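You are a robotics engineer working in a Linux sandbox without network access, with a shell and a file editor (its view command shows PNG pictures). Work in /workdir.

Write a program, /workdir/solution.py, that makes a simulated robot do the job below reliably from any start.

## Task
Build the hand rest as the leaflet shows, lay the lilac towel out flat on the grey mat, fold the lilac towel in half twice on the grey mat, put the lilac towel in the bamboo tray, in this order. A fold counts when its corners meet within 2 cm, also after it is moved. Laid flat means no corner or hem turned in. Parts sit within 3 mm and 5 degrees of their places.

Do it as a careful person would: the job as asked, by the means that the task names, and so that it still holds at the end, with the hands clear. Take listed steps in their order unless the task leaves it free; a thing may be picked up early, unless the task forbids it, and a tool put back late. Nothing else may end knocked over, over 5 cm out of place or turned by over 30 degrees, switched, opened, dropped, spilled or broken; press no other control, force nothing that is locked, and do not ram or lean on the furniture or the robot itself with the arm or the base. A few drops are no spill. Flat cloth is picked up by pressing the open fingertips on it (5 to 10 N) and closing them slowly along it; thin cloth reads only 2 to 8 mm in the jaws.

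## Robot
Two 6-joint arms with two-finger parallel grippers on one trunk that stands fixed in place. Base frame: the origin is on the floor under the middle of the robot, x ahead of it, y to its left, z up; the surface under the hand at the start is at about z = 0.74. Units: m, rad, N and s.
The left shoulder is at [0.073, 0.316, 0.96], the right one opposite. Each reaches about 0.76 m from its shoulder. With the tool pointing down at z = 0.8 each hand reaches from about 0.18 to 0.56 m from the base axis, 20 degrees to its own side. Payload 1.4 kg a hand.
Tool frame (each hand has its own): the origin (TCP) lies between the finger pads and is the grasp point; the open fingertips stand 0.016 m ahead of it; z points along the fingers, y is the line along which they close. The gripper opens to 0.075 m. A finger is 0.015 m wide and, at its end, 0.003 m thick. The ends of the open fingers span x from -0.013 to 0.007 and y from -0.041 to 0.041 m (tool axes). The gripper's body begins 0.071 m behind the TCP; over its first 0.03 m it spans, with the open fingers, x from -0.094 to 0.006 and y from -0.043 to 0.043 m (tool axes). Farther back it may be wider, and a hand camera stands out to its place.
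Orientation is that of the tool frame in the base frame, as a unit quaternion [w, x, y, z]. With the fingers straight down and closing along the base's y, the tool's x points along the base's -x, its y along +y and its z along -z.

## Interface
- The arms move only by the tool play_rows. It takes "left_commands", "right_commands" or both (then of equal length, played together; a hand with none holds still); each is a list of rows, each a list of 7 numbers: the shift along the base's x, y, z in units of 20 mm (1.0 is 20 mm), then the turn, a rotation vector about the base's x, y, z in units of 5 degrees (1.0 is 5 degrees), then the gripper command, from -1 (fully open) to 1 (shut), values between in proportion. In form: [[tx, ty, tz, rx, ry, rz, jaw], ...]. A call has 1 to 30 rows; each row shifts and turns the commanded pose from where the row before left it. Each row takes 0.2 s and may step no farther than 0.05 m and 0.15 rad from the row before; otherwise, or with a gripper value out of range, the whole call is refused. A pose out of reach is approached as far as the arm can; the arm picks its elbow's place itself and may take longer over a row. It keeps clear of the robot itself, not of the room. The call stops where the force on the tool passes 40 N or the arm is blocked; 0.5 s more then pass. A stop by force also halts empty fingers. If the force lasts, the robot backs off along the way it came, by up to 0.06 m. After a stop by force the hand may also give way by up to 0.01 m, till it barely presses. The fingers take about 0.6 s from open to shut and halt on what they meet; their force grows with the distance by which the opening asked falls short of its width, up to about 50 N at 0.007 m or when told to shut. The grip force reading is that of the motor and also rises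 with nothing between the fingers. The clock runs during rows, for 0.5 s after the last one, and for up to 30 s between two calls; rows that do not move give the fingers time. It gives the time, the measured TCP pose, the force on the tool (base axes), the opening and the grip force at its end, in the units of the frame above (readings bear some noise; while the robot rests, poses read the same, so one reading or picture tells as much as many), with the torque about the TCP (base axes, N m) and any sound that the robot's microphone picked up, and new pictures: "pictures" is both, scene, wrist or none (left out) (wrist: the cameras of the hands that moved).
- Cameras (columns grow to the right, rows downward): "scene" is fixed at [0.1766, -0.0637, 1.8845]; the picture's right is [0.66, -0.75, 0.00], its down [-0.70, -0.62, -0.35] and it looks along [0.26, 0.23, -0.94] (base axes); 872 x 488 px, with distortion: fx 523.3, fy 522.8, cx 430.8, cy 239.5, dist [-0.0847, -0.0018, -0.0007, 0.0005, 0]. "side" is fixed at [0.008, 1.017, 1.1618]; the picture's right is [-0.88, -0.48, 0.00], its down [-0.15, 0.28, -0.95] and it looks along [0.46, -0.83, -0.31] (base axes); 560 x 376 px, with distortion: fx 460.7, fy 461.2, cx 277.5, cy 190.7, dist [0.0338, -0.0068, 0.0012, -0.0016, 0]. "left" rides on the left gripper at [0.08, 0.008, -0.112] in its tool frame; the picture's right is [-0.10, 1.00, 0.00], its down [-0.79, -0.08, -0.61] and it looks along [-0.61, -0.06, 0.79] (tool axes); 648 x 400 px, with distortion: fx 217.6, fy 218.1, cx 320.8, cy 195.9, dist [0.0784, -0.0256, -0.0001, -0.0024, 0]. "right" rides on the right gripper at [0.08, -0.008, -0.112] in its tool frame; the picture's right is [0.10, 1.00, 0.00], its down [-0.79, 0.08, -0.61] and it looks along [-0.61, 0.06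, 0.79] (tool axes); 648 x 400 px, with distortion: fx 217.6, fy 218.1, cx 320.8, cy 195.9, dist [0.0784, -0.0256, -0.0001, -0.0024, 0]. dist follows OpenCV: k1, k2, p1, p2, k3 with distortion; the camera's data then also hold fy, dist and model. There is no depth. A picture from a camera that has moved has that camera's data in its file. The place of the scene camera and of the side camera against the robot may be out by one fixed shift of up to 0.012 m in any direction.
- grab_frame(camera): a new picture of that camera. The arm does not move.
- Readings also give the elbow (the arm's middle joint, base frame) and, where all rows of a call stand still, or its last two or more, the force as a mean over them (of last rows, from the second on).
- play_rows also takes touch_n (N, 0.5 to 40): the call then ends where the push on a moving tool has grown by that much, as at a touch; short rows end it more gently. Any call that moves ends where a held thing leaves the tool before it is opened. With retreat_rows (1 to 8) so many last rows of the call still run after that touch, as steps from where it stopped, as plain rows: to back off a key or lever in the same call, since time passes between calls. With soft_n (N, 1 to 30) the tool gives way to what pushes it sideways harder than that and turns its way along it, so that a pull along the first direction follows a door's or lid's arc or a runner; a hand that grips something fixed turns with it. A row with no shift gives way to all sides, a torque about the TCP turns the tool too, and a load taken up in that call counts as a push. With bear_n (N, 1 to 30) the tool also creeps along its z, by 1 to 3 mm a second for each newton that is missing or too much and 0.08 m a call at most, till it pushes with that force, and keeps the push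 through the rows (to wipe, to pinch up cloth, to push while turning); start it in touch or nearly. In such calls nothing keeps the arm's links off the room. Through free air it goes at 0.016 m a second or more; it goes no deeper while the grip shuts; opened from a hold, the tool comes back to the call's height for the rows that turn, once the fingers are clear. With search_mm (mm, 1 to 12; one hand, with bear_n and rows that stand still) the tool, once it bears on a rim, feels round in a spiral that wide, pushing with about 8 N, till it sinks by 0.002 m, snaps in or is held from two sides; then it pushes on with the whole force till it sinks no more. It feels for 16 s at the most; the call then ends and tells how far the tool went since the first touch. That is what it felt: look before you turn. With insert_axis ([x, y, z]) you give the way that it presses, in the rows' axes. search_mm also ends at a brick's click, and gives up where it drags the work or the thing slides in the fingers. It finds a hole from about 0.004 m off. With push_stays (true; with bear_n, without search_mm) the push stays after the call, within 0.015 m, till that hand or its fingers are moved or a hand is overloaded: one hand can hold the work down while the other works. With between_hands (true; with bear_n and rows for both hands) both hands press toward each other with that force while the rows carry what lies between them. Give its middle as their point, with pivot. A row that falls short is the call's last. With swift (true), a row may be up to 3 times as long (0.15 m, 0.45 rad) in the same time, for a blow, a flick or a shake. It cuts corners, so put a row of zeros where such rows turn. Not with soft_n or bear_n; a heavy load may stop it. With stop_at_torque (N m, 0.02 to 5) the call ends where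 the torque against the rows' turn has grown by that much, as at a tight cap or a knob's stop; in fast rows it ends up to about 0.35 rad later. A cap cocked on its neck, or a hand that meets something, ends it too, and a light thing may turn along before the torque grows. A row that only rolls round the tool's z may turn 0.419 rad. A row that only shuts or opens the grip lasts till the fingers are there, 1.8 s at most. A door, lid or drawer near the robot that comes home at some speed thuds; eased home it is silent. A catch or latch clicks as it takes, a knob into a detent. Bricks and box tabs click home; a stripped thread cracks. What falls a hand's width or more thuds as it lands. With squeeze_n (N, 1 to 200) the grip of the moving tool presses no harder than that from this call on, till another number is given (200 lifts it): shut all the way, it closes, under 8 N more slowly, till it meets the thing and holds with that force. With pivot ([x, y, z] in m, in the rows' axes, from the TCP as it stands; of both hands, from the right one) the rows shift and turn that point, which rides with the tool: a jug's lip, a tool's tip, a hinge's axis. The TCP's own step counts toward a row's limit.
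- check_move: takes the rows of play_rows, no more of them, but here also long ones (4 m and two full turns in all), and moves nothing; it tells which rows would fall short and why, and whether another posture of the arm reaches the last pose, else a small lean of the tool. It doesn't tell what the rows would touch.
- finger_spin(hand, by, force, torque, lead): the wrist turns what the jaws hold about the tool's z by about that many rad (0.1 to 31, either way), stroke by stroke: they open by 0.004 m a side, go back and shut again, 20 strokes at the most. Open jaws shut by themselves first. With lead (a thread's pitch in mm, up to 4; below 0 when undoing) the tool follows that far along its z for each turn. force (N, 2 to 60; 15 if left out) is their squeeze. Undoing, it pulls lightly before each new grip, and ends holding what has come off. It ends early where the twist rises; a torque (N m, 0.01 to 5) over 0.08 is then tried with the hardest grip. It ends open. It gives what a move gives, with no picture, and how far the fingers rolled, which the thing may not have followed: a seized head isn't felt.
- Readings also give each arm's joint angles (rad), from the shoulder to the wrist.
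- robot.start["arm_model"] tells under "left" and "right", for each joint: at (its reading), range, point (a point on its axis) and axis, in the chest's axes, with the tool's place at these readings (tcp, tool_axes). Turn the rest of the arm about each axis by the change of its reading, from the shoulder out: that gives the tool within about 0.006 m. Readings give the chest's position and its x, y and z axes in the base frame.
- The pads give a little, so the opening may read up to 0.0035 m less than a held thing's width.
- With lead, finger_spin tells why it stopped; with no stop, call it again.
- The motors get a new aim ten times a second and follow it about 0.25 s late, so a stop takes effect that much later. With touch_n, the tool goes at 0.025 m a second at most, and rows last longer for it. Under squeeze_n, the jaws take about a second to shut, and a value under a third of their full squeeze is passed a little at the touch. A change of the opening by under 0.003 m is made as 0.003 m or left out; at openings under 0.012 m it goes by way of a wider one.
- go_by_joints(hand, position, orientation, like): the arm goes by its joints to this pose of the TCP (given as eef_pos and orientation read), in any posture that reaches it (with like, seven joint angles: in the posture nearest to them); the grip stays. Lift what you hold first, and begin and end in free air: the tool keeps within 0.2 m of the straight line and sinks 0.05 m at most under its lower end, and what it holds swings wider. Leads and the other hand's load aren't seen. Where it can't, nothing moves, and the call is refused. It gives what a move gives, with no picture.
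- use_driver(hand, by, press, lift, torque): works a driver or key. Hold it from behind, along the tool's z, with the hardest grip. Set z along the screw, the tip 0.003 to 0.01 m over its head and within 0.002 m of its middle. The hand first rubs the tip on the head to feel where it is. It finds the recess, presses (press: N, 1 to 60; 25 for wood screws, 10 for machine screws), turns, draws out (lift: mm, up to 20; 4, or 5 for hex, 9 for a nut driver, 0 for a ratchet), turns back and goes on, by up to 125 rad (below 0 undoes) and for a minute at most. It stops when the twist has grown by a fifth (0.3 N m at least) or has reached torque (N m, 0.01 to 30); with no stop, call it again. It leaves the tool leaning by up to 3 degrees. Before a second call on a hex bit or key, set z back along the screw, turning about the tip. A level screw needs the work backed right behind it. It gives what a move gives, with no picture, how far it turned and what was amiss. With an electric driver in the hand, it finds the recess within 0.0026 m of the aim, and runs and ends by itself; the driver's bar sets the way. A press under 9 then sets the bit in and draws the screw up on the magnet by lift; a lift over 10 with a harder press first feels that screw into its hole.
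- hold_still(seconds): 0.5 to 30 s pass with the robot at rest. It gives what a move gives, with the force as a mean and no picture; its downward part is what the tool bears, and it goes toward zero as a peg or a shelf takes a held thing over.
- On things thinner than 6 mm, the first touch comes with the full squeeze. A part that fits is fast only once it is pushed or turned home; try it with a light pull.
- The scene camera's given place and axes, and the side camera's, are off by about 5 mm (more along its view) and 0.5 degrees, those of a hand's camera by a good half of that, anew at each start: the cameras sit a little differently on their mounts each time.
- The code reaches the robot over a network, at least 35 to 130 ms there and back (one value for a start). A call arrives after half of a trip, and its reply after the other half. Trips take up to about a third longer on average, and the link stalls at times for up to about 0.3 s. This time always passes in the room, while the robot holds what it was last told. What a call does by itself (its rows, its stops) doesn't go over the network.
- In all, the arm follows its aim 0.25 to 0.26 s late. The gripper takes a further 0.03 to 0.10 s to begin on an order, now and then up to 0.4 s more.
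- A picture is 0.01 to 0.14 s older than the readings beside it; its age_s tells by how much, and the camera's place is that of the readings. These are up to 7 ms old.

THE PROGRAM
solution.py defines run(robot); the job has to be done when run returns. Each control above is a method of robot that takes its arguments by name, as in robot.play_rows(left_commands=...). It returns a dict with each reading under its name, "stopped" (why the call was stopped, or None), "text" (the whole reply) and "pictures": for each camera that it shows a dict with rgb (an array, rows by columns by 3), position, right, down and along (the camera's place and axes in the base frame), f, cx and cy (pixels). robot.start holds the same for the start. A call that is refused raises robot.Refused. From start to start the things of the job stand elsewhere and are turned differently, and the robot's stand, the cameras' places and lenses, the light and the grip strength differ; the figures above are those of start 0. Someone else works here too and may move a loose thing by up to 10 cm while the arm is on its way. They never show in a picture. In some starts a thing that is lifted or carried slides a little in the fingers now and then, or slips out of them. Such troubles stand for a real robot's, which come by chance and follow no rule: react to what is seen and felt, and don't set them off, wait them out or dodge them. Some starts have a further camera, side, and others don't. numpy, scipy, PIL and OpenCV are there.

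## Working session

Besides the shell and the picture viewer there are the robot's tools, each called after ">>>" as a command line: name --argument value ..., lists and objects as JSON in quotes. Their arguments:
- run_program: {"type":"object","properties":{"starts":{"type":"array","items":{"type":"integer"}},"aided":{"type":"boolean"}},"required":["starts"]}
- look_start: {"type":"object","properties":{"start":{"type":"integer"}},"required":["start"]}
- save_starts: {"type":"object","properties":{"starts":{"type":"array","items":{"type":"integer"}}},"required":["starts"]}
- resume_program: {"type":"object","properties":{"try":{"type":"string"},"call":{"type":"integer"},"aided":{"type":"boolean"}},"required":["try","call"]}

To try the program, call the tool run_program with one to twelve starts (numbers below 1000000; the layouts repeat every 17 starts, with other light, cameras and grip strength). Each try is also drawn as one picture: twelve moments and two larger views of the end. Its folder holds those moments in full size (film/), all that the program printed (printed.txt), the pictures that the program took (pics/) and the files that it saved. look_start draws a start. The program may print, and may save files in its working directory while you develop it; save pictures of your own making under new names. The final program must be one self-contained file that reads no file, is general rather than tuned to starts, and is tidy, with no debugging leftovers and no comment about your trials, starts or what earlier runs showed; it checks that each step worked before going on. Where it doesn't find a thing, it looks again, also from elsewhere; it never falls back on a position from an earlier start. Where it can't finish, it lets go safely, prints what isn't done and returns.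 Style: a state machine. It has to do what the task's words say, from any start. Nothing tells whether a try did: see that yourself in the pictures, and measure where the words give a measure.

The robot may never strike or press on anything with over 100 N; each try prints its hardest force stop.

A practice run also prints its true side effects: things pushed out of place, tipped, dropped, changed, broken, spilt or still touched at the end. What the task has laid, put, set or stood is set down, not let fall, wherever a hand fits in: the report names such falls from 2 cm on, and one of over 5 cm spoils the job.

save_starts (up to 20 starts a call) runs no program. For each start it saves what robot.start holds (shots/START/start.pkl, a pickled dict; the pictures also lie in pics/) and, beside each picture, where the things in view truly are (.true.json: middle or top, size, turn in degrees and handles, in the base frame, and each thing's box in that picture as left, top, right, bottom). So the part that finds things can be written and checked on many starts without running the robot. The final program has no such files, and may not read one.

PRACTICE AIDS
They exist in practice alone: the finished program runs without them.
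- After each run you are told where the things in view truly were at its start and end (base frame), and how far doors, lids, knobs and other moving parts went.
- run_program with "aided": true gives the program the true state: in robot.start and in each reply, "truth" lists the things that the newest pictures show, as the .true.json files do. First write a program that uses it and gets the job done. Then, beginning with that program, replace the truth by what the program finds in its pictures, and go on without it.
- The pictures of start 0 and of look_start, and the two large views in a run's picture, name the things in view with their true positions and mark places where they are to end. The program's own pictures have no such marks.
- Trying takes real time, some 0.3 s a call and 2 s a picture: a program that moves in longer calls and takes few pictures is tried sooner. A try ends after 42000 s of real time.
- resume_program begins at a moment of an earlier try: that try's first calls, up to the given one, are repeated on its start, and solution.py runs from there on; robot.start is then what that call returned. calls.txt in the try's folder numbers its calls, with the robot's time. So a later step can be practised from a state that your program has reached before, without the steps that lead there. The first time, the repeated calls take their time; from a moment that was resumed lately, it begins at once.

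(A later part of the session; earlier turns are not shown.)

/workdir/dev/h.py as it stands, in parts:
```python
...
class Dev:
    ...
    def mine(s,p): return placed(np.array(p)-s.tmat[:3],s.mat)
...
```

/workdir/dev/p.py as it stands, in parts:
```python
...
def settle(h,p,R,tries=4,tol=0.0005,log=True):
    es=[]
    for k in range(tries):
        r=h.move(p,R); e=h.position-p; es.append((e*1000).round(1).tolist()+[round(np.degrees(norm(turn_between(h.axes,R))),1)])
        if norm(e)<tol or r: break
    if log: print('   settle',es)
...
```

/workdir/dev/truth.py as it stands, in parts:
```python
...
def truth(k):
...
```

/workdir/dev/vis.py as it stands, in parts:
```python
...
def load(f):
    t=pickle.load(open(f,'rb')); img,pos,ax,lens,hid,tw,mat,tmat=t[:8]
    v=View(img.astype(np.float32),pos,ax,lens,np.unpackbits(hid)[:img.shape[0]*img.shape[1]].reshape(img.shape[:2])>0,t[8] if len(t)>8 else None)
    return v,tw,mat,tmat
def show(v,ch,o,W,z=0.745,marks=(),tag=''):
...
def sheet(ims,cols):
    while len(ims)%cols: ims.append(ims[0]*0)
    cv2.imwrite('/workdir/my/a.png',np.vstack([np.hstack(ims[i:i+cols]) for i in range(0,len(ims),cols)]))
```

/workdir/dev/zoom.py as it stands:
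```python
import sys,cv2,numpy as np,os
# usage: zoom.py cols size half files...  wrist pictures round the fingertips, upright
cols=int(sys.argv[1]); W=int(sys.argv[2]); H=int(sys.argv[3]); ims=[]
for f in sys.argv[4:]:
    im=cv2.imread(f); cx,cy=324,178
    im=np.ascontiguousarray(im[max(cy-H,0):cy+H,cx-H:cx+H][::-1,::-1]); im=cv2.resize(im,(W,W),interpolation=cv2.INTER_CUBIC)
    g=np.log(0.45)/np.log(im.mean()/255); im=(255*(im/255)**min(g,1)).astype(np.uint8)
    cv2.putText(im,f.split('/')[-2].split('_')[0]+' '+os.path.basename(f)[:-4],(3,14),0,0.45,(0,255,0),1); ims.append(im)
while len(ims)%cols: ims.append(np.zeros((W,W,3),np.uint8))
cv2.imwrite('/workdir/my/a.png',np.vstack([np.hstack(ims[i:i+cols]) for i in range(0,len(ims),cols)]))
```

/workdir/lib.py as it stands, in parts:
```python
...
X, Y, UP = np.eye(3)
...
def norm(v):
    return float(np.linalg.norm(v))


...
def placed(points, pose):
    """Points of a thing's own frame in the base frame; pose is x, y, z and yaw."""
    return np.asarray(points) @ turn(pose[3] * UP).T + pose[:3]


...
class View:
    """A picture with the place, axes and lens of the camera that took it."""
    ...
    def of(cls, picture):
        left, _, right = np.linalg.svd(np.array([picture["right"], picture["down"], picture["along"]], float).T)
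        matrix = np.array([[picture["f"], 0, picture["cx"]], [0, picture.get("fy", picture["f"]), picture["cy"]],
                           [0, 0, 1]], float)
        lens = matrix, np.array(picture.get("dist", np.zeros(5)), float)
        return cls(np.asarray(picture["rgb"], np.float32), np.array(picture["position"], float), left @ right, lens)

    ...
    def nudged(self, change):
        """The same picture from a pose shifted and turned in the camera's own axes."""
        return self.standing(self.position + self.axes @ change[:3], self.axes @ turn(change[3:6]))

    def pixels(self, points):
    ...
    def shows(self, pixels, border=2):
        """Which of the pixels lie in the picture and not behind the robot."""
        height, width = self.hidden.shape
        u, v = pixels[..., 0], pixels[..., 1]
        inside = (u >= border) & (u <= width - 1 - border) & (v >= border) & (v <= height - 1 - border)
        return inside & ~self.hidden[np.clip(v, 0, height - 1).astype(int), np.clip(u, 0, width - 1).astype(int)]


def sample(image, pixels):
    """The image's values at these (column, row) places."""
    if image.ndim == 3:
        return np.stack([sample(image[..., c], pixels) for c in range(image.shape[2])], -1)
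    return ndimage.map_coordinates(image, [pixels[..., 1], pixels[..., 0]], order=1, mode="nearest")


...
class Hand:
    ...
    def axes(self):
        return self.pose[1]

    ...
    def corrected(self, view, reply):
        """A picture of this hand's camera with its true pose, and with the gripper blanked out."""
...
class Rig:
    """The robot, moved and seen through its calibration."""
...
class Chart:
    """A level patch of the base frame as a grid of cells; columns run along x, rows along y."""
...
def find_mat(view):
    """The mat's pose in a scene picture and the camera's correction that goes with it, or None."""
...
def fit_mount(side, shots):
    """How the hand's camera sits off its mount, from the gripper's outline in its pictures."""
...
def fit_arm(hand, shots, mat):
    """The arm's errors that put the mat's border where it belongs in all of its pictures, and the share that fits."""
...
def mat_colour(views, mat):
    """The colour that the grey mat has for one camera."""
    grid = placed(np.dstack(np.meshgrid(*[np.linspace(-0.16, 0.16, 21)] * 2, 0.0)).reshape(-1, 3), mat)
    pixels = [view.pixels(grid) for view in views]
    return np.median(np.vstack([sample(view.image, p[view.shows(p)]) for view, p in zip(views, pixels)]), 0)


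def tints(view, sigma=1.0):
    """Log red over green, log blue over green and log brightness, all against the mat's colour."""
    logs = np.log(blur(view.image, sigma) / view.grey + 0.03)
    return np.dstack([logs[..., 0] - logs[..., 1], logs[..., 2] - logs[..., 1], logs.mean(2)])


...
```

```bash
cd /workdir && cut -c1-260 runs/021_start7/printed.txt | grep -v '^left_\|^right_\|^time' | head -30; grep -A24 'search_mm' runs/021_start7/texts.txt | grep -v '^left_\|^right_\|^time\|^chest' | cut -c1-400; python3 dev/zoom.py 4 450 110 runs/021_start7/s0[2-9]*left.png runs/021_start7/s1[0-3]*left.png
```

```text
   settle [[0.2, -0.1, 1.0, np.float64(0.7)], [0.6, 0.6, -0.4, np.float64(0.2)], [0.2, 0.4, -0.6, np.float64(0.1)], [-0.1, -0.1, 0.2, np.float64(0.2)]]
   settle [[0.7, -0.5, 1.5, np.float64(0.5)], [-1.9, 0.0, -0.9, np.float64(0.3)], [-0.6, 0.3, -0.9, np.float64(0.4)], [0.1, -0.5, -0.3, np.float64(0.2)]]
[16 t=17.9 real=18] gripped   l p=[294 334 779] w=20.8 f=[0 0 0]
[18 t=19.2 real=20] held stopped in row 2 (left hand): the held thing left the tool; the commanded p  l p=[293 334 839] w=0.0 f=[0 0 1]
     [('st foot', [0.443, 0.247, 0.749], -165.0, 0), ('cushion', [0.509, 0.427, 0.76], 13.0, 0)] [([0.364, 0.337, 0.751], 91), ([0.312, 0.422, 0.772], 0), ([0.301, 0.253, 0.772], 0)]
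   settle [[-1.6, 1.0, 1.0, np.float64(0.1)], [0.4, -0.3, -1.4, np.float64(0.2)], [0.4, -0.2, -0.9, np.float64(0.2)], [0.2, -0.2, -0.6, np.float64(0.2)]]
[24 t=24.4 real=25] over   l p=[516 262 804] w=0.0 f=[ 0  0 -1]
     [('st foot', [0.443, 0.247, 0.749], -165.0, 0), ('cushion', [0.509, 0.427, 0.76], 13.0, 0)] [([0.364, 0.337, 0.751], 90), ([0.312, 0.422, 0.772], 0), ([0.301, 0.253, 0.772], 0)]
[25 t=26.1 real=26] touch   l p=[515 263 783] w=0.0 f=[0 0 1]
[26 t=44.8 real=50] search   l p=[515 265 756] w=0.0 f=[0 0 8]
     [('st foot', [0.443, 0.247, 0.749], -165.0, 0), ('cushion', [0.509, 0.427, 0.76], 13.0, 0)] [([0.364, 0.337, 0.751], 90), ([0.312, 0.422, 0.772], 0), ([0.301, 0.253, 0.772], 0)]
     [('st foot', [0.443, 0.247, 0.749], -165.0, 0), ('cushion', [0.509, 0.427, 0.76], 13.0, 0)] [([0.364, 0.337, 0.751], 90), ([0.312, 0.422, 0.772], 0), ([0.301, 0.253, 0.772], 0)]
   settle [[0.1, 1.1, 1.6, np.float64(0.4)], [-0.5, -0.0, 0.3, np.float64(0.2)], [-0.3, -0.2, -2.0, np.float64(0.4)], [0.8, 0.4, -0.2, np.float64(0.3)]]
   settle [[0.1, 0.1, 2.4, np.float64(0.2)], [-0.4, -0.2, -0.4, np.float64(0.2)], [-0.4, -0.3, -0.4, np.float64(0.2)], [0.2, -0.3, -0.3, np.float64(0.2)]]
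[42 t=56.7 real=64] gripped   l p=[324 422 779] w=21.0 f=[ 0 -1  2]
[44 t=57.7 real=66] held   l p=[323 422 838] w=21.0 f=[ 0  0 -2]
     [('st foot', [0.443, 0.247, 0.749], -165.0, 0), ('cushion', [0.509, 0.427, 0.76], 13.0, 0)] [([0.364, 0.337, 0.751], 90), ([0.313, 0.42, 0.83], 1), ([0.301, 0.253, 0.772], 0)]
   settle [[0.5, -1.5, 1.5, np.float64(0.2)], [-0.2, -0.1, 0.3, np.float64(0.2)]]
[48 t=61.3 real=73] over   l p=[452 246 805] w=21.0 f=[ 1  0 -1]
     [('st foot', [0.443, 0.247, 0.749], -165.0, 0), ('cushion', [0.509, 0.427, 0.76], 13.0, 0)] [([0.364, 0.337, 0.751], 90), ([0.443, 0.245, 0.799], 1), ([0.301, 0.253, 0.772], 0)]
[49 t=63.2 real=76] touch stopped in row 1 (left hand): the force on the tool changed by as much as w  l p=[451 246 786] w=21.0 f=[-2  0  0]
[50 t=80.4 real=104] search   l p=[453 247 785] w=21.0 f=[0 1 8]
     [('st foot', [0.443, 0.247, 0.749], -165.0, 0), ('cushion', [0.509, 0.427, 0.76], 13.0, 0)] [([0.364, 0.337, 0.751], 90), ([0.444, 0.248, 0.78], 2), ([0.301, 0.253, 0.772], 0)]
     [('st foot', [0.443, 0.247, 0.749], -165.0, 0), ('cushion', [0.509, 0.427, 0.76], 13.0, 0)] [([0.364, 0.337, 0.751], 90), ([0.442, 0.248, 0.78], 0), ([0.301, 0.253, 0.772], 0)]
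   settle [[-0.4, 0.1, 1.6, np.float64(0.3)], [-0.1, 0.7, -0.7, np.float64(0.2)], [-0.1, 0.2, -0.3, np.float64(0.4)]]
   settle [[1.1, -0.1, 0.7, np.float64(0.3)], [-1.6, 0.5, -1.1, np.float64(0.3)], [-0.4, -0.3, -0.3, np.float64(0.2)], [0.6, -0.3, 0.1, np.float64(0.1)]]
[65 t=91.3 real=117] gripped   l p=[312 253 779] w=21.0 f=[0 0 0]
[67 t=92.3 real=120] held   l p=[311 253 838] w=21.0 f=[ 0  0 -1]
     [('st foot', [0.443, 0.247, 0.749], -165.0, 0), ('cushion', [0.509, 0.427, 0.76], 13.0, 0)] [([0.364, 0.337, 0.751], 90), ([0.442, 0.248, 0.78], 0), ([0.302, 0.251, 0.83], 1)]
   settle [[-0.6, 0.5, 1.3, np.float64(0.1)], [-0.4, 0.3, 0.0, np.float64(0.3)], [-0.9, -0.3, -0.7, np.float64(0.3)], [1.3, -0.4, -0.4, np.float64(0.2)]]
--- 26 play_rows {'left_commands': 3, 'bear_n': 12, 'search_mm': 5, 'insert_axis': [0, 0, -1]}
left joints allow a turn about the tool's z of: [2.443, -1.745]
the left tool went since the first touch: [0.0005, 0.0006, -0.0002]
--- 27 grab_frame {'camera': 'left'}
--
--- 50 play_rows {'left_commands': 3, 'bear_n': 12, 'search_mm': 5, 'insert_axis': [0, 0, -1]}
left joints allow a turn about the tool's z of: [2.443, -1.571]
the left tool went since the first touch: [0.0022, 0.0016, 0.0003]
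--- 51 grab_frame {'camera': 'left'}
--
--- 75 play_rows {'left_commands': 3, 'bear_n': 12, 'search_mm': 5, 'insert_axis': [0, 0, -1]}
left joints allow a turn about the tool's z of: [2.618, -1.571]
the left tool went since the first touch: [0.002, 0.0021, 0.0004]
--- 76 grab_frame {'camera': 'left'}
```

View /workdir/my/a.png

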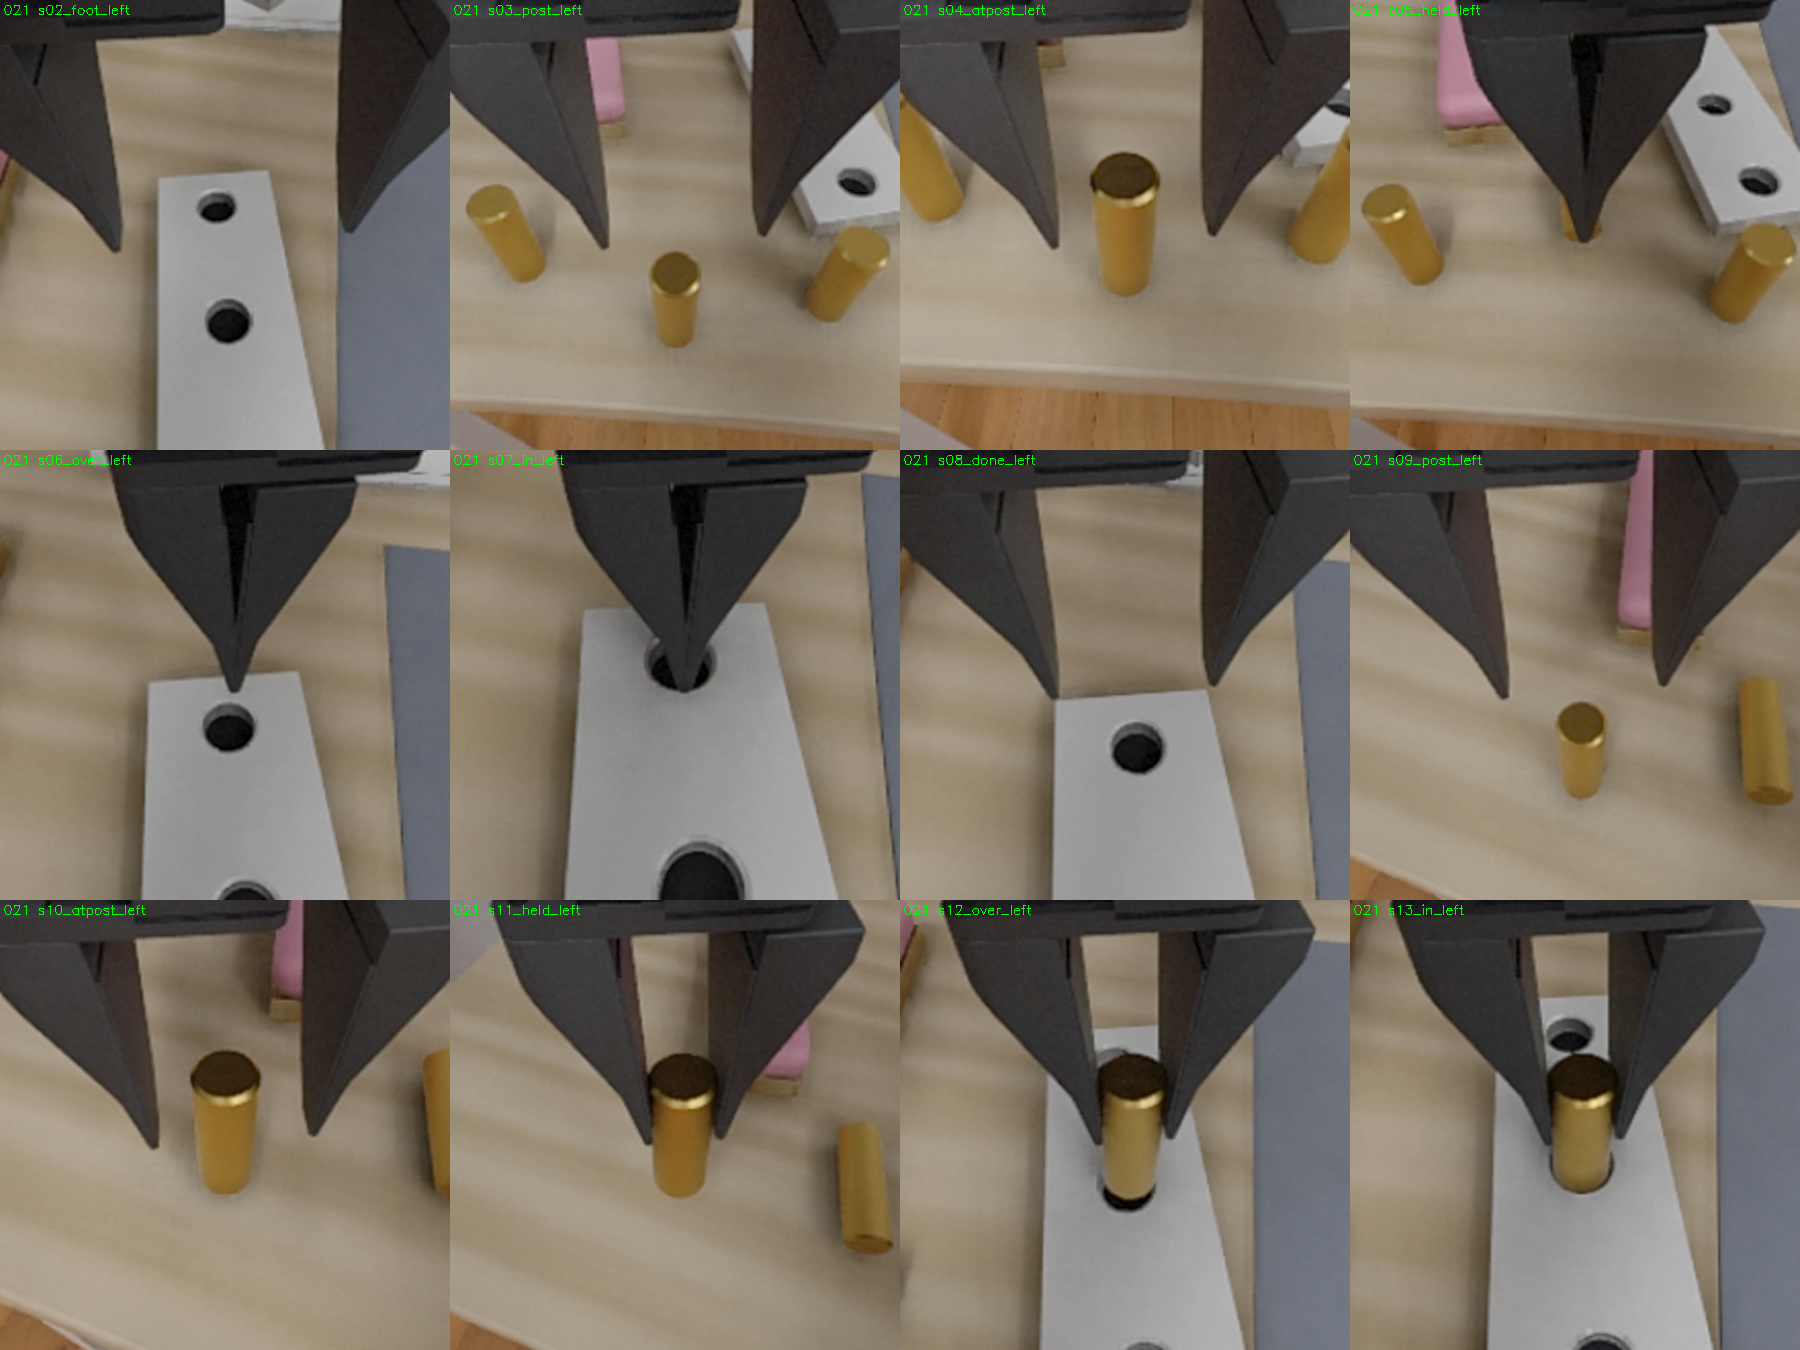

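```bash
cd /workdir
cat dev/cal_data.py dev/vis.py dev/t_tw.py; python3 - <<'E'
import pickle
d=pickle.load(open('/workdir/runs/004_start0/data.pkl','rb'))
for x in d: print(x[0], type(x[1]), x[2].keys() if x[2] else None, len(x[3]) if x[3] else None)
E
```

```text
import sys; sys.path.insert(0,'/workdir/dev')
import m0, pickle
VIEWS=[(-0.08,0.10,0.24,0,-0.3),(-0.08,-0.05,0.12,-0.9,0),(-0.12,0.0,0.20,-1.4,-0.2),(0.05,0.12,0.12,0,0.1),(0.05,0.0,0.14,0.3,0.45),(-0.05,0.05,0.12,1.0,0),(0.0,0.15,0.20,1.4,-0.1),(-0.05,0.15,0.11,-0.4,-0.3)]
def run(robot):
    g=m0.Rig(robot); T={t['name']:t for t in robot.start['truth']}
    mat=np.array(T['grey mat']['top'])
    park={a:([0.13,0.58*SIGN[a],0.98],tool_axes(1.3*SIGN[a])) for a in SIDES}
    g.play({a:g.jpath(a,*park[a]) for a in SIDES})
    data=[]
    f=robot.grab_frame(camera='scene'); data.append(('scene',g.r,f['pictures']['scene'],f['truth']))
    for a in SIDES:
        s=SIGN[a]
        for dx,dy,dz,yaw,tilt in VIEWS:
            p=mat+[dx,s*dy,dz]
            R=least_tilt(a,p,azimuth(a,p)+s*yaw,least=tilt)
            if R is None: print('unreach',a,p); continue
            g.go(a,p,R)
            f=robot.grab_frame(camera=a)
            data.append((a,g.r,f['pictures'][a],f['truth']))
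        g.go(a,*park[a])
    if mat[0]<0.45:
      for a in SIDES:
        p=np.array([0.42,0.45*SIGN[a],0.95]); g.go(a,p,least_tilt(a,p,0.3*SIGN[a],least=0.4))
        for w in (0.075,0.04,0.0):
            g.grip(a,w)
            f=robot.grab_frame(camera=a)
            data.append((a+'_jaw',g.r,f['pictures'][a],f['truth']))
    pickle.dump(data,open('data.pkl','wb'))
import sys; sys.path.insert(0,'/workdir')
from lib import *
import pickle,glob,os
np.set_printoptions(precision=3,suppress=True,linewidth=200)
def load(f):
    t=pickle.load(open(f,'rb')); img,pos,ax,lens,hid,tw,mat,tmat=t[:8]
    v=View(img.astype(np.float32),pos,ax,lens,np.unpackbits(hid)[:img.shape[0]*img.shape[1]].reshape(img.shape[:2])>0,t[8] if len(t)>8 else None)
    return v,tw,mat,tmat
def show(v,ch,o,W,z=0.745,marks=(),tag=''):
    d,sh=ch.drawn(v,z); d[~sh]*=0.4; k=W/max(ch.shape)
    g=np.log(0.45)/np.log(d.mean()/255); im=cv2.resize((255*(d/255)**min(g,1)).astype(np.uint8)[:,:,::-1].transpose(1,0,2)[::-1,::-1].copy(),None,fx=k,fy=k)
    P=lambda p:tuple(int(round(x)) for x in ((np.array(ch.shape)-0.5-ch.cells(p)[::-1])*k-0.5))
    if o:
        for p in o.points[::2]: cv2.circle(im,P(p),0,(0,255,255),1)
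        for c in o.corners():
            cv2.line(im,P(c.tip),P(c.tip+0.02*c.inward),(0,0,255),1); cv2.putText(im,f'{c.score*100:.0f}',P(c.tip-0.012*c.inward),0,0.45,(0,0,255),1)
    for p in marks: cv2.circle(im,P(p),4,(0,255,0),1)
    out=np.zeros((W,W,3),np.uint8); out[:im.shape[0],:im.shape[1]]=im[:W,:W]; cv2.putText(out,tag,(3,14),0,0.45,(0,255,0),1); return out
def sheet(ims,cols):
    while len(ims)%cols: ims.append(ims[0]*0)
    cv2.imwrite('/workdir/my/a.png',np.vstack([np.hstack(ims[i:i+cols]) for i in range(0,len(ims),cols)]))
from vis import *
ims=[]
for k in (0,1,2,3,5,6,8,9,10,11,15,16):
    D=pickle.load(open(f'/workdir/runs/004_start{k}/data.pkl','rb'))
    name,rep,pic,tr=[x for x in D if x[0]=='scene'][-1]
    v=View.of(pic); mat,chg=find_mat(v); v=v.nudged(chg); v.grey=mat_colour([v],mat)
    o=Outline.find(v,Chart(mat[:2]+[-0.3,-0.65],mat[:2]+[0.3,0.3],0.002))
    T={t['name']:t for t in tr}; m=placed(np.array(T['lilac towel']['own_corners'])-T['grey mat']['top'],mat)
    ims.append(show(v,Chart.around(o.middle,0.19,0.002),o,270,marks=m,tag=f'{k} {o.area/TOWEL**2:.2f}'))
for f in sorted(glob.glob('/workdir/runs/007*/s0[16]*scene.pkl'))+sorted(glob.glob('/workdir/runs/006*/s0[2]*scene.pkl'))+['/workdir/runs/005_start12/s10_end_scene.pkl']:
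    v,tw,mat,tmat=load(f); k=f.split('start')[1].split('/')[0]
    v0,_,_,_=load(glob.glob(f'/workdir/runs/00[56]_start{k}/s01_0_scene.pkl')[0]); v.grey=mat_colour([v0],mat)
    o=Outline.find(v,Chart(mat[:2]+[-0.3,-0.65],mat[:2]+[0.3,0.3],0.002))
    ims.append(show(v,Chart.around(o.middle,0.24,0.002),o,270,marks=placed(np.array(tw['own_corners'])-tmat[:3],mat),tag=f"{k} {o.area/TOWEL**2:.2f} {tw['lies_open']}"))
sheet(ims,6)
scene <class 'dict'> dict_keys(['position', 'right', 'down', 'along', 'f', 'cx', 'cy', 'fy', 'dist', 'model', 'age_s', 'rgb']) 8
left <class 'dict'> dict_keys(['position', 'right', 'down', 'along', 'f', 'cx', 'cy', 'fy', 'dist', 'model', 'age_s', 'rgb']) 8
left <class 'dict'> dict_keys(['position', 'right', 'down', 'along', 'f', 'cx', 'cy', 'fy', 'dist', 'model', 'age_s', 'rgb']) 9
left <class 'dict'> dict_keys(['position', 'right', 'down', 'along', 'f', 'cx', 'cy', 'fy', 'dist', 'model', 'age_s', 'rgb']) 8
left <class 'dict'> dict_keys(['position', 'right', 'down', 'along', 'f', 'cx', 'cy', 'fy', 'dist', 'model', 'age_s', 'rgb']) 9
left <class 'dict'> dict_keys(['position', 'right', 'down', 'along', 'f', 'cx', 'cy', 'fy', 'dist', 'model', 'age_s', 'rgb']) 10
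left <class 'dict'> dict_keys(['position', 'right', 'down', 'along', 'f', 'cx', 'cy', 'fy', 'dist', 'model', 'age_s', 'rgb']) 9
left <class 'dict'> dict_keys(['position', 'right', 'down', 'along', 'f', 'cx', 'cy', 'fy', 'dist', 'model', 'age_s', 'rgb']) 9
left <class 'dict'> dict_keys(['position', 'right', 'down', 'along', 'f', 'cx', 'cy', 'fy', 'dist', 'model', 'age_s', 'rgb']) 9
right <class 'dict'> dict_keys(['position', 'right', 'down', 'along', 'f', 'cx', 'cy', 'fy', 'dist', 'model', 'age_s', 'rgb']) 9
right <class 'dict'> dict_keys(['position', 'right', 'down', 'along', 'f', 'cx', 'cy', 'fy', 'dist', 'model', 'age_s', 'rgb']) 8
right <class 'dict'> dict_keys(['position', 'right', 'down', 'along', 'f', 'cx', 'cy', 'fy', 'dist', 'model', 'age_s', 'rgb']) 8
right <class 'dict'> dict_keys(['position', 'right', 'down', 'along', 'f', 'cx', 'cy', 'fy', 'dist', 'model', 'age_s', 'rgb']) 9
right <class 'dict'> dict_keys(['position', 'right', 'down', 'along', 'f', 'cx', 'cy', 'fy', 'dist', 'model', 'age_s', 'rgb']) 10
right <class 'dict'> dict_keys(['position', 'right', 'down', 'along', 'f', 'cx', 'cy', 'fy', 'dist', 'model', 'age_s', 'rgb']) 9
right <class 'dict'> dict_keys(['position', 'right', 'down', 'along', 'f', 'cx', 'cy', 'fy', 'dist', 'model', 'age_s', 'rgb']) 9
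right <class 'dict'> dict_keys(['position', 'right', 'down', 'along', 'f', 'cx', 'cy', 'fy', 'dist', 'model', 'age_s', 'rgb']) 9
left_jaw <class 'dict'> dict_keys(['position', 'right', 'down', 'along', 'f', 'cx', 'cy', 'fy', 'dist', 'model', 'age_s', 'rgb']) 9
left_jaw <class 'dict'> dict_keys(['position', 'right', 'down', 'along', 'f', 'cx', 'cy', 'fy', 'dist', 'model', 'age_s', 'rgb']) 9
left_jaw <class 'dict'> dict_keys(['position', 'right', 'down', 'along', 'f', 'cx', 'cy', 'fy', 'dist', 'model', 'age_s', 'rgb']) 9
right_jaw <class 'dict'> dict_keys(['position', 'right', 'down', 'along', 'f', 'cx', 'cy', 'fy', 'dist', 'model', 'age_s', 'rgb']) 10
right_jaw <class 'dict'> dict_keys(['position', 'right', 'down', 'along', 'f', 'cx', 'cy', 'fy', 'dist', 'model', 'age_s', 'rgb']) 10
right_jaw <class 'dict'> dict_keys(['position', 'right', 'down', 'along', 'f', 'cx', 'cy', 'fy', 'dist', 'model', 'age_s', 'rgb']) 10
```

```bash
cd /workdir && cat > dev/mkset.py <<'E'
from vis import *
from multiprocessing import Pool
def one(k):
    D=pickle.load(open(f'/workdir/runs/004_start{k}/data.pkl','rb'))
    name,rep,pic,tr=[x for x in D if x[0]=='scene'][-1]
    v=View.of(pic); mat,chg=find_mat(v); v=v.nudged(chg); v.grey=mat_colour([v],mat)
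    class R: start=rep
    rig=Rig(R); h=rig.left
    shots=[(View.of(x[2]),x[1]) for x in D if x[0]=='left']
    h.mount,_=fit_mount('left',shots); h.errors,_=fit_arm(h,shots,mat)
    ws=[h.corrected(*s) for s in shots]; g=mat_colour(ws,mat)
    for w in ws: w.grey=g
    from truth import truth
    T=truth(k); tm=np.array(T['grey mat']['top']); mine=lambda p:placed(np.array(p)-tm,mat)
    P={n:np.r_[mine(T[n]['centre']),np.radians(T[n]['yaw'])+mat[3]] for n in ('hand rest foot','wrist cushion','bamboo tray')}
    P['posts']=[mine(p) for p in T['posts']]
    return k,dict(scene=v,wrist=ws,mat=mat,truth=P)
if __name__=='__main__':
    S=dict(Pool(4).map(one,(0,1,2,3,5,6,8,9,10,11,15,16))); pickle.dump(S,open('/workdir/my/set.pkl','wb'))
E
cd dev && nproc && time python3 mkset.py && cat > t_col.py <<'E'
from vis import *
S=pickle.load(open('/workdir/my/set.pkl','rb')); ims=[]
for k,s in S.items():
    T=s['truth']; mat=s['mat']
    for nm,vs in (('scene',[s['scene']]),('wrist',s['wrist'])):
        def col(pts):
            out=[]
            for v in vs:
                px=v.pixels(np.array(pts)); ok=v.shows(px)&((np.array(pts)-v.position)@v.axes[:,2]>0.6*np.linalg.norm(np.array(pts)-v.position,axis=1)); out+=list(sample(tints(v,0.7),px[ok]))
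            return np.median(out,0).round(2) if out else None
        print(k,nm,'foot',col(placed([[a,b,0.009] for a in (-.033,.033) for b in (-.02,0,.02)],T['hand rest foot'])),'hole',col(placed([[a,0,0.009] for a in (-.065,0,.065)],T['hand rest foot'])),
          'cush',col(placed([[a,0,0.02] for a in (-.06,0,.06)],T['wrist cushion'])),'post',col([p+0.01*UP for p in T['posts']]),'wood',col([mat[:3]+[-0.19,y,0] for y in np.linspace(0.25,0.5,9)]),'tray',col(placed([[a,b,-0.007] for a in (-.05,0,.05) for b in (-.05,.05)],T['bamboo tray'])))
    v=s['scene']; ch=Chart(mat[:2]+[-0.25,0.08],mat[:2]+[0.33,0.66],0.002)
    ims.append(show(v,ch,None,300,0.758,tag=str(k)))
sheet(ims,6)
E
python3 t_col.py
```

```text
2multiprocessing.pool.RemoteTraceback: 
"""
Traceback (most recent call last):
  File "/workdir/dev/mkset.py", line 15, in one
    P={n:np.r_[mine(T[n]['centre']),np.radians(T[n]['yaw'])+mat[3]] for n in ('hand rest foot','wrist cushion','bamboo tray')}
                    ~^^^
KeyError: 'bamboo tray'
"""

The above exception was the direct cause of the following exception:

Traceback (most recent call last):
  File "/workdir/dev/mkset.py", line 19, in <module>
    S=dict(Pool(4).map(one,(0,1,2,3,5,6,8,9,10,11,15,16))); pickle.dump(S,open('/workdir/my/set.pkl','wb'))
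           ~~~~~~~~~~~^^^^^^^^^^^^^^^^^^^^^^^^^^^^^^^^^^^
KeyError: 'bamboo tray'

real	0m20.814s
user	0m37.824s
sys	0m0.939s
python3.13: can't open file '/workdir/dev/t_col.py': [Errno 2] No such file or directory
```

View /workdir/my/a.png

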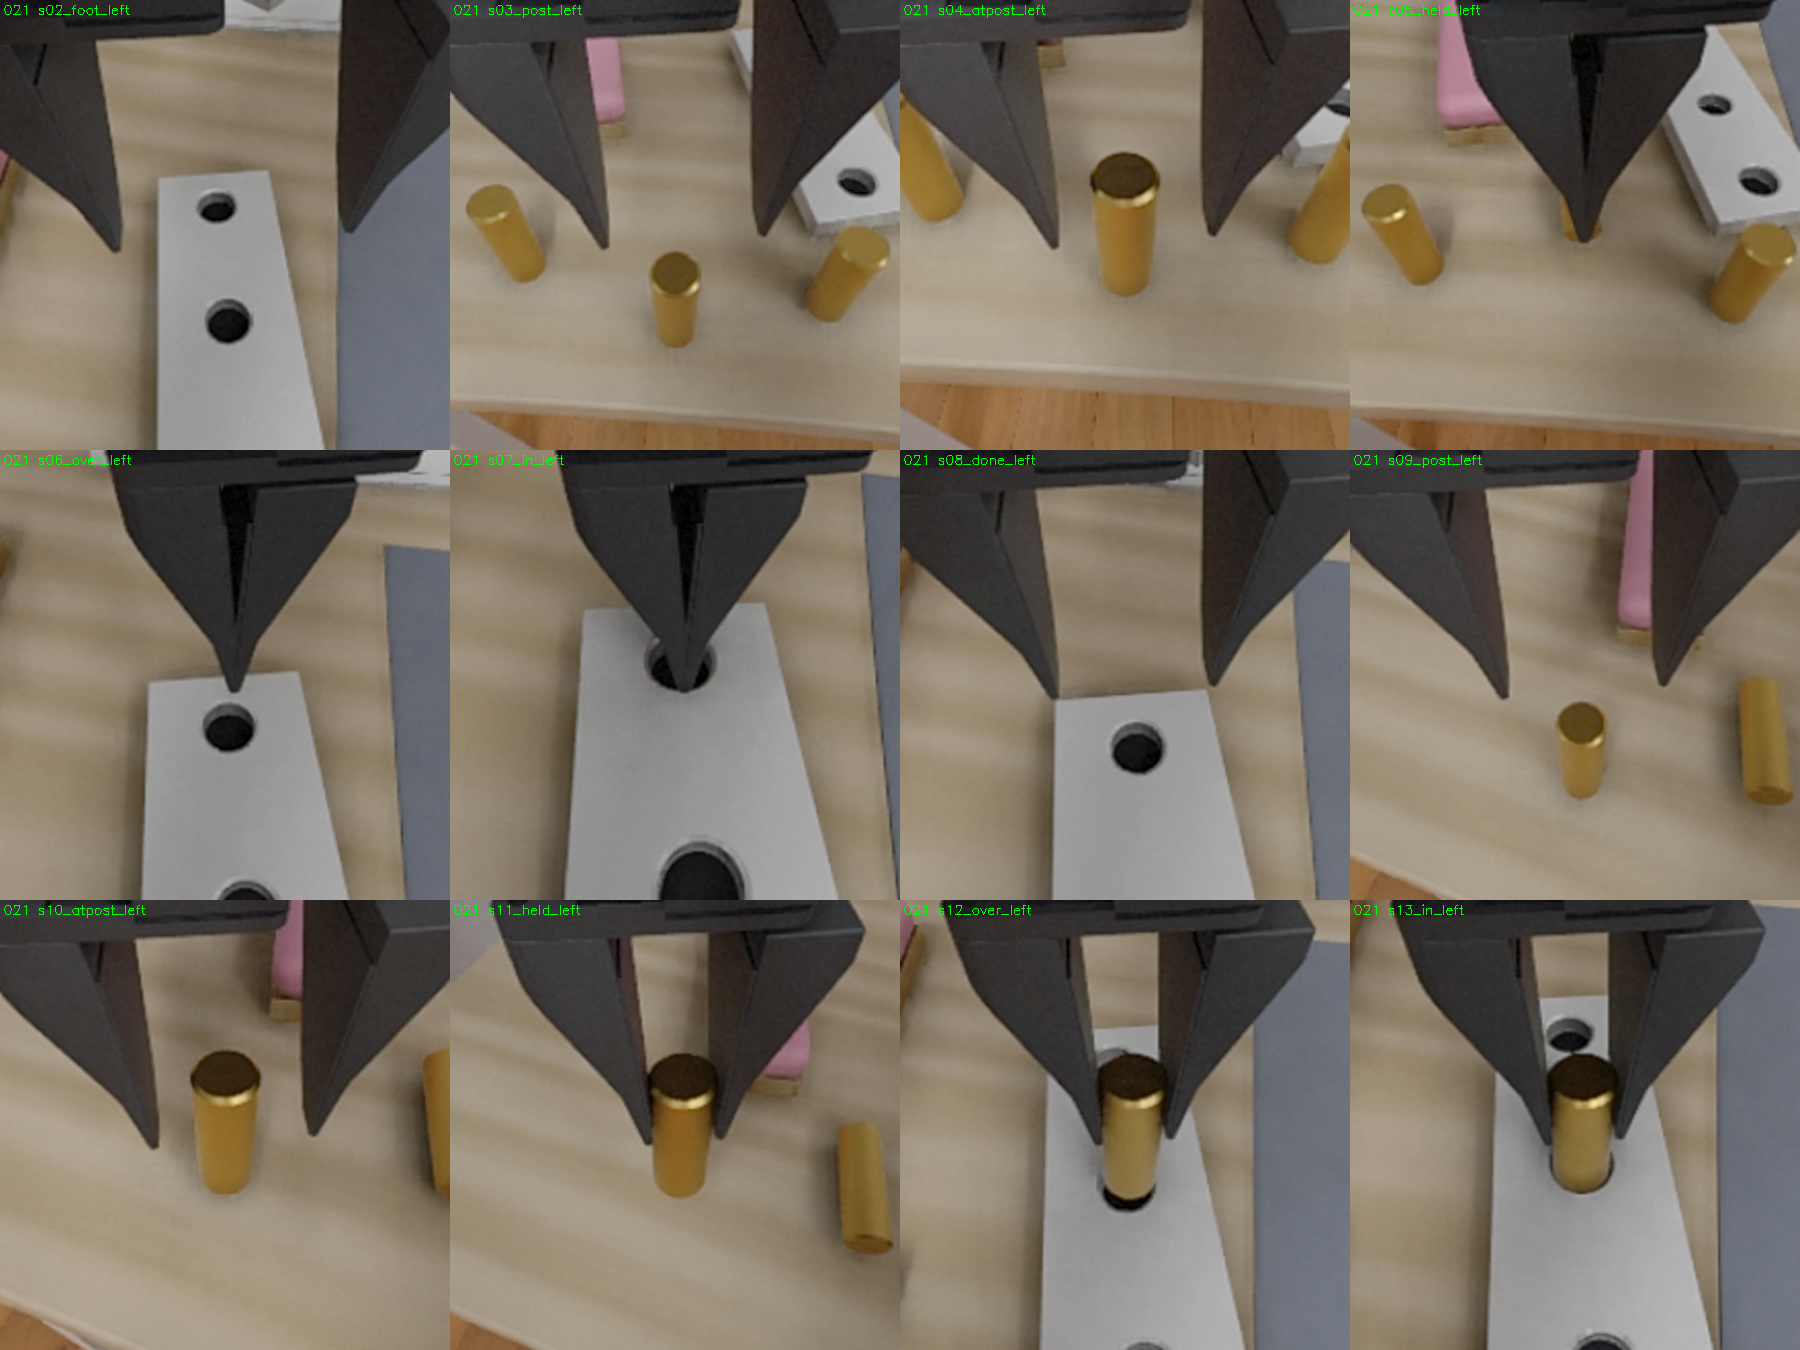

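```bash
cd /workdir/dev && sed -i "s/    T=truth(k); tm=/    T=truth(k); T.update({t['name']:t for t in tr}); T.setdefault('bamboo tray',dict(centre=np.array(T['grey mat']['top'])+[0.165,-0.33,0.011],yaw=-90)); tm=/; s/Pool(4)/Pool(2)/" mkset.py && python3 mkset.py; cat > t_col.py <<'E'
from vis import *
S=pickle.load(open('/workdir/my/set.pkl','rb')); ims=[]
for k,s in S.items():
    T=s['truth']; mat=s['mat']
    for nm,vs in (('scene',[s['scene']]),('wrist',s['wrist'])):
        def col(pts):
            out=[]
            for v in vs:
                px=v.pixels(np.array(pts)); ok=v.shows(px)&((np.array(pts)-v.position)@v.axes[:,2]>0.6*np.linalg.norm(np.array(pts)-v.position,axis=1)); out+=list(sample(tints(v,0.7),px[ok]))
            return ' '.join(f'{x:.2f}' for x in np.median(out,0)) if out else None
        print(k,nm,'| foot',col(placed([[a,b,0.009] for a in (-.033,.033) for b in (-.02,0,.02)],T['hand rest foot'])),'| hole',col(placed([[a,0,0.009] for a in (-.065,0,.065)],T['hand rest foot'])),
          '| cush',col(placed([[a,0,0.02] for a in (-.06,0,.06)],T['wrist cushion'])),'| post',col([p+0.01*UP for p in T['posts']]),'| wood',col([mat[:3]+[-0.19,y,0] for y in np.linspace(0.25,0.5,9)]),'| tray',col(placed([[a,b,-0.007] for a in (-.05,0,.05) for b in (-.05,.05)],T['bamboo tray'])))
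    v=s['scene']; ch=Chart(mat[:2]+[-0.25,0.08],mat[:2]+[0.37,0.70],0.002)
    ims.append(show(v,ch,None,310,0.758,tag=str(k)))
sheet(ims,6)
E
python3 t_col.py
```

```text
0 scene | foot 0.06 -0.11 0.59 | hole 0.11 -0.15 -2.34 | cush 0.49 0.04 0.34 | post 0.24 -0.58 0.38 | wood 0.20 -0.38 0.11 | tray 0.23 -0.47 0.29
0 wrist | foot 0.04 -0.10 0.63 | hole 0.06 -0.08 -1.80 | cush 0.47 0.05 0.41 | post 0.46 -1.50 -0.67 | wood 0.16 -0.34 0.26 | tray 0.23 -0.46 0.30
1 scene | foot 0.06 -0.11 0.59 | hole 0.06 0.06 -1.56 | cush 0.46 0.04 0.31 | post 0.38 -0.96 -0.25 | wood 0.19 -0.33 0.17 | tray 0.24 -0.43 0.23
1 wrist | foot 0.07 -0.12 0.62 | hole 0.06 0.00 -1.32 | cush 0.46 0.03 0.40 | post 0.40 -1.21 -0.30 | wood 0.18 -0.30 0.36 | tray 0.25 -0.43 0.31
2 scene | foot 0.04 -0.10 0.70 | hole 0.03 0.06 -2.11 | cush 0.49 0.05 0.45 | post 0.24 -0.74 0.36 | wood 0.18 -0.40 0.24 | tray 0.25 -0.51 0.29
2 wrist | foot 0.05 -0.10 0.64 | hole 0.11 -0.16 -1.59 | cush 0.52 0.04 0.36 | post 0.49 -1.44 -0.47 | wood 0.18 -0.36 0.27 | tray 0.24 -0.50 0.37
3 scene | foot 0.07 -0.11 0.59 | hole 0.06 -0.08 -1.81 | cush 0.47 0.04 0.38 | post 0.36 -1.13 -0.36 | wood 0.19 -0.35 0.20 | tray 0.25 -0.45 0.22
3 wrist | foot 0.07 -0.11 0.67 | hole 0.06 -0.11 -0.22 | cush 0.47 0.04 0.41 | post 0.46 -1.40 -0.44 | wood 0.18 -0.30 0.39 | tray 0.25 -0.45 0.31
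5 scene | foot 0.06 -0.10 0.70 | hole 0.12 -0.16 -2.34 | cush 0.52 0.05 0.35 | post 0.25 -0.77 0.47 | wood 0.20 -0.39 0.18 | tray 0.25 -0.48 0.32
5 wrist | foot 0.06 -0.11 0.59 | hole 0.07 -0.06 -2.04 | cush 0.49 0.05 0.35 | post 0.48 -1.47 -0.57 | wood 0.19 -0.36 0.28 | tray 0.24 -0.45 0.32
6 scene | foot 0.05 -0.11 0.67 | hole 0.03 -0.09 -2.22 | cush 0.50 0.05 0.37 | post 0.33 -0.92 -0.03 | wood 0.21 -0.42 0.16 | tray 0.26 -0.50 0.22
6 wrist | foot 0.05 -0.11 0.68 | hole 0.09 -0.09 -1.19 | cush 0.48 0.04 0.46 | post 0.44 -1.42 -0.35 | wood 0.19 -0.37 0.33 | tray 0.25 -0.46 0.32
8 scene | foot 0.04 -0.08 0.55 | hole 0.13 -0.08 -2.11 | cush 0.45 0.08 0.25 | post 0.32 -0.94 -0.27 | wood 0.17 -0.34 0.09 | tray 0.23 -0.44 0.32
8 wrist | foot 0.04 -0.09 0.45 | hole 0.09 -0.10 -2.00 | cush 0.46 0.07 0.21 | post 0.40 -1.25 -0.56 | wood 0.15 -0.28 0.14 | tray 0.22 -0.43 0.35
9 scene | foot 0.04 -0.08 0.70 | hole 0.15 -0.14 -1.88 | cush 0.50 0.06 0.30 | post 0.38 -1.30 -0.37 | wood 0.19 -0.37 0.12 | tray 0.24 -0.49 0.24
9 wrist | foot 0.05 -0.10 0.62 | hole 0.07 -0.09 -1.68 | cush 0.49 0.05 0.41 | post 0.52 -1.56 -0.63 | wood 0.19 -0.37 0.21 | tray 0.25 -0.51 0.29
10 scene | foot 0.04 -0.09 0.68 | hole 0.14 -0.15 -1.41 | cush 0.46 0.04 0.30 | post 0.27 -0.88 0.09 | wood 0.18 -0.35 0.05 | tray 0.23 -0.45 0.20
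10 wrist | foot 0.05 -0.10 0.59 | hole 0.05 -0.09 -1.66 | cush 0.45 0.05 0.54 | post 0.47 -1.53 -0.54 | wood 0.18 -0.36 0.20 | tray 0.24 -0.45 0.30
11 scene | foot 0.05 -0.11 0.60 | hole 0.06 -0.11 -1.71 | cush 0.47 0.05 0.29 | post 0.37 -1.01 -0.22 | wood 0.20 -0.39 0.02 | tray 0.24 -0.46 0.26
11 wrist | foot 0.05 -0.11 0.64 | hole 0.04 -0.11 -0.98 | cush 0.50 0.05 0.25 | post 0.42 -1.42 -0.53 | wood 0.21 -0.38 0.06 | tray 0.23 -0.46 0.37
15 scene | foot 0.06 -0.11 0.63 | hole 0.07 -0.05 -2.10 | cush 0.49 0.05 0.37 | post 0.28 -0.70 0.17 | wood 0.26 -0.38 0.08 | tray 0.25 -0.50 0.29
15 wrist | foot 0.05 -0.11 0.68 | hole 0.04 -0.09 -1.20 | cush 0.47 0.05 0.51 | post 0.45 -1.30 -0.49 | wood 0.46 -0.35 0.27 | tray 0.24 -0.49 0.34
16 scene | foot 0.07 -0.11 0.59 | hole 0.07 0.02 -2.13 | cush 0.50 0.05 0.29 | post 0.32 -0.84 0.07 | wood 0.19 -0.38 0.24 | tray 0.24 -0.47 0.28
16 wrist | foot 0.05 -0.11 0.70 | hole 0.05 -0.12 -0.39 | cush 0.48 0.04 0.44 | post 0.46 -1.41 -0.38 | wood 0.17 -0.31 0.35 | tray 0.24 -0.45 0.35
```

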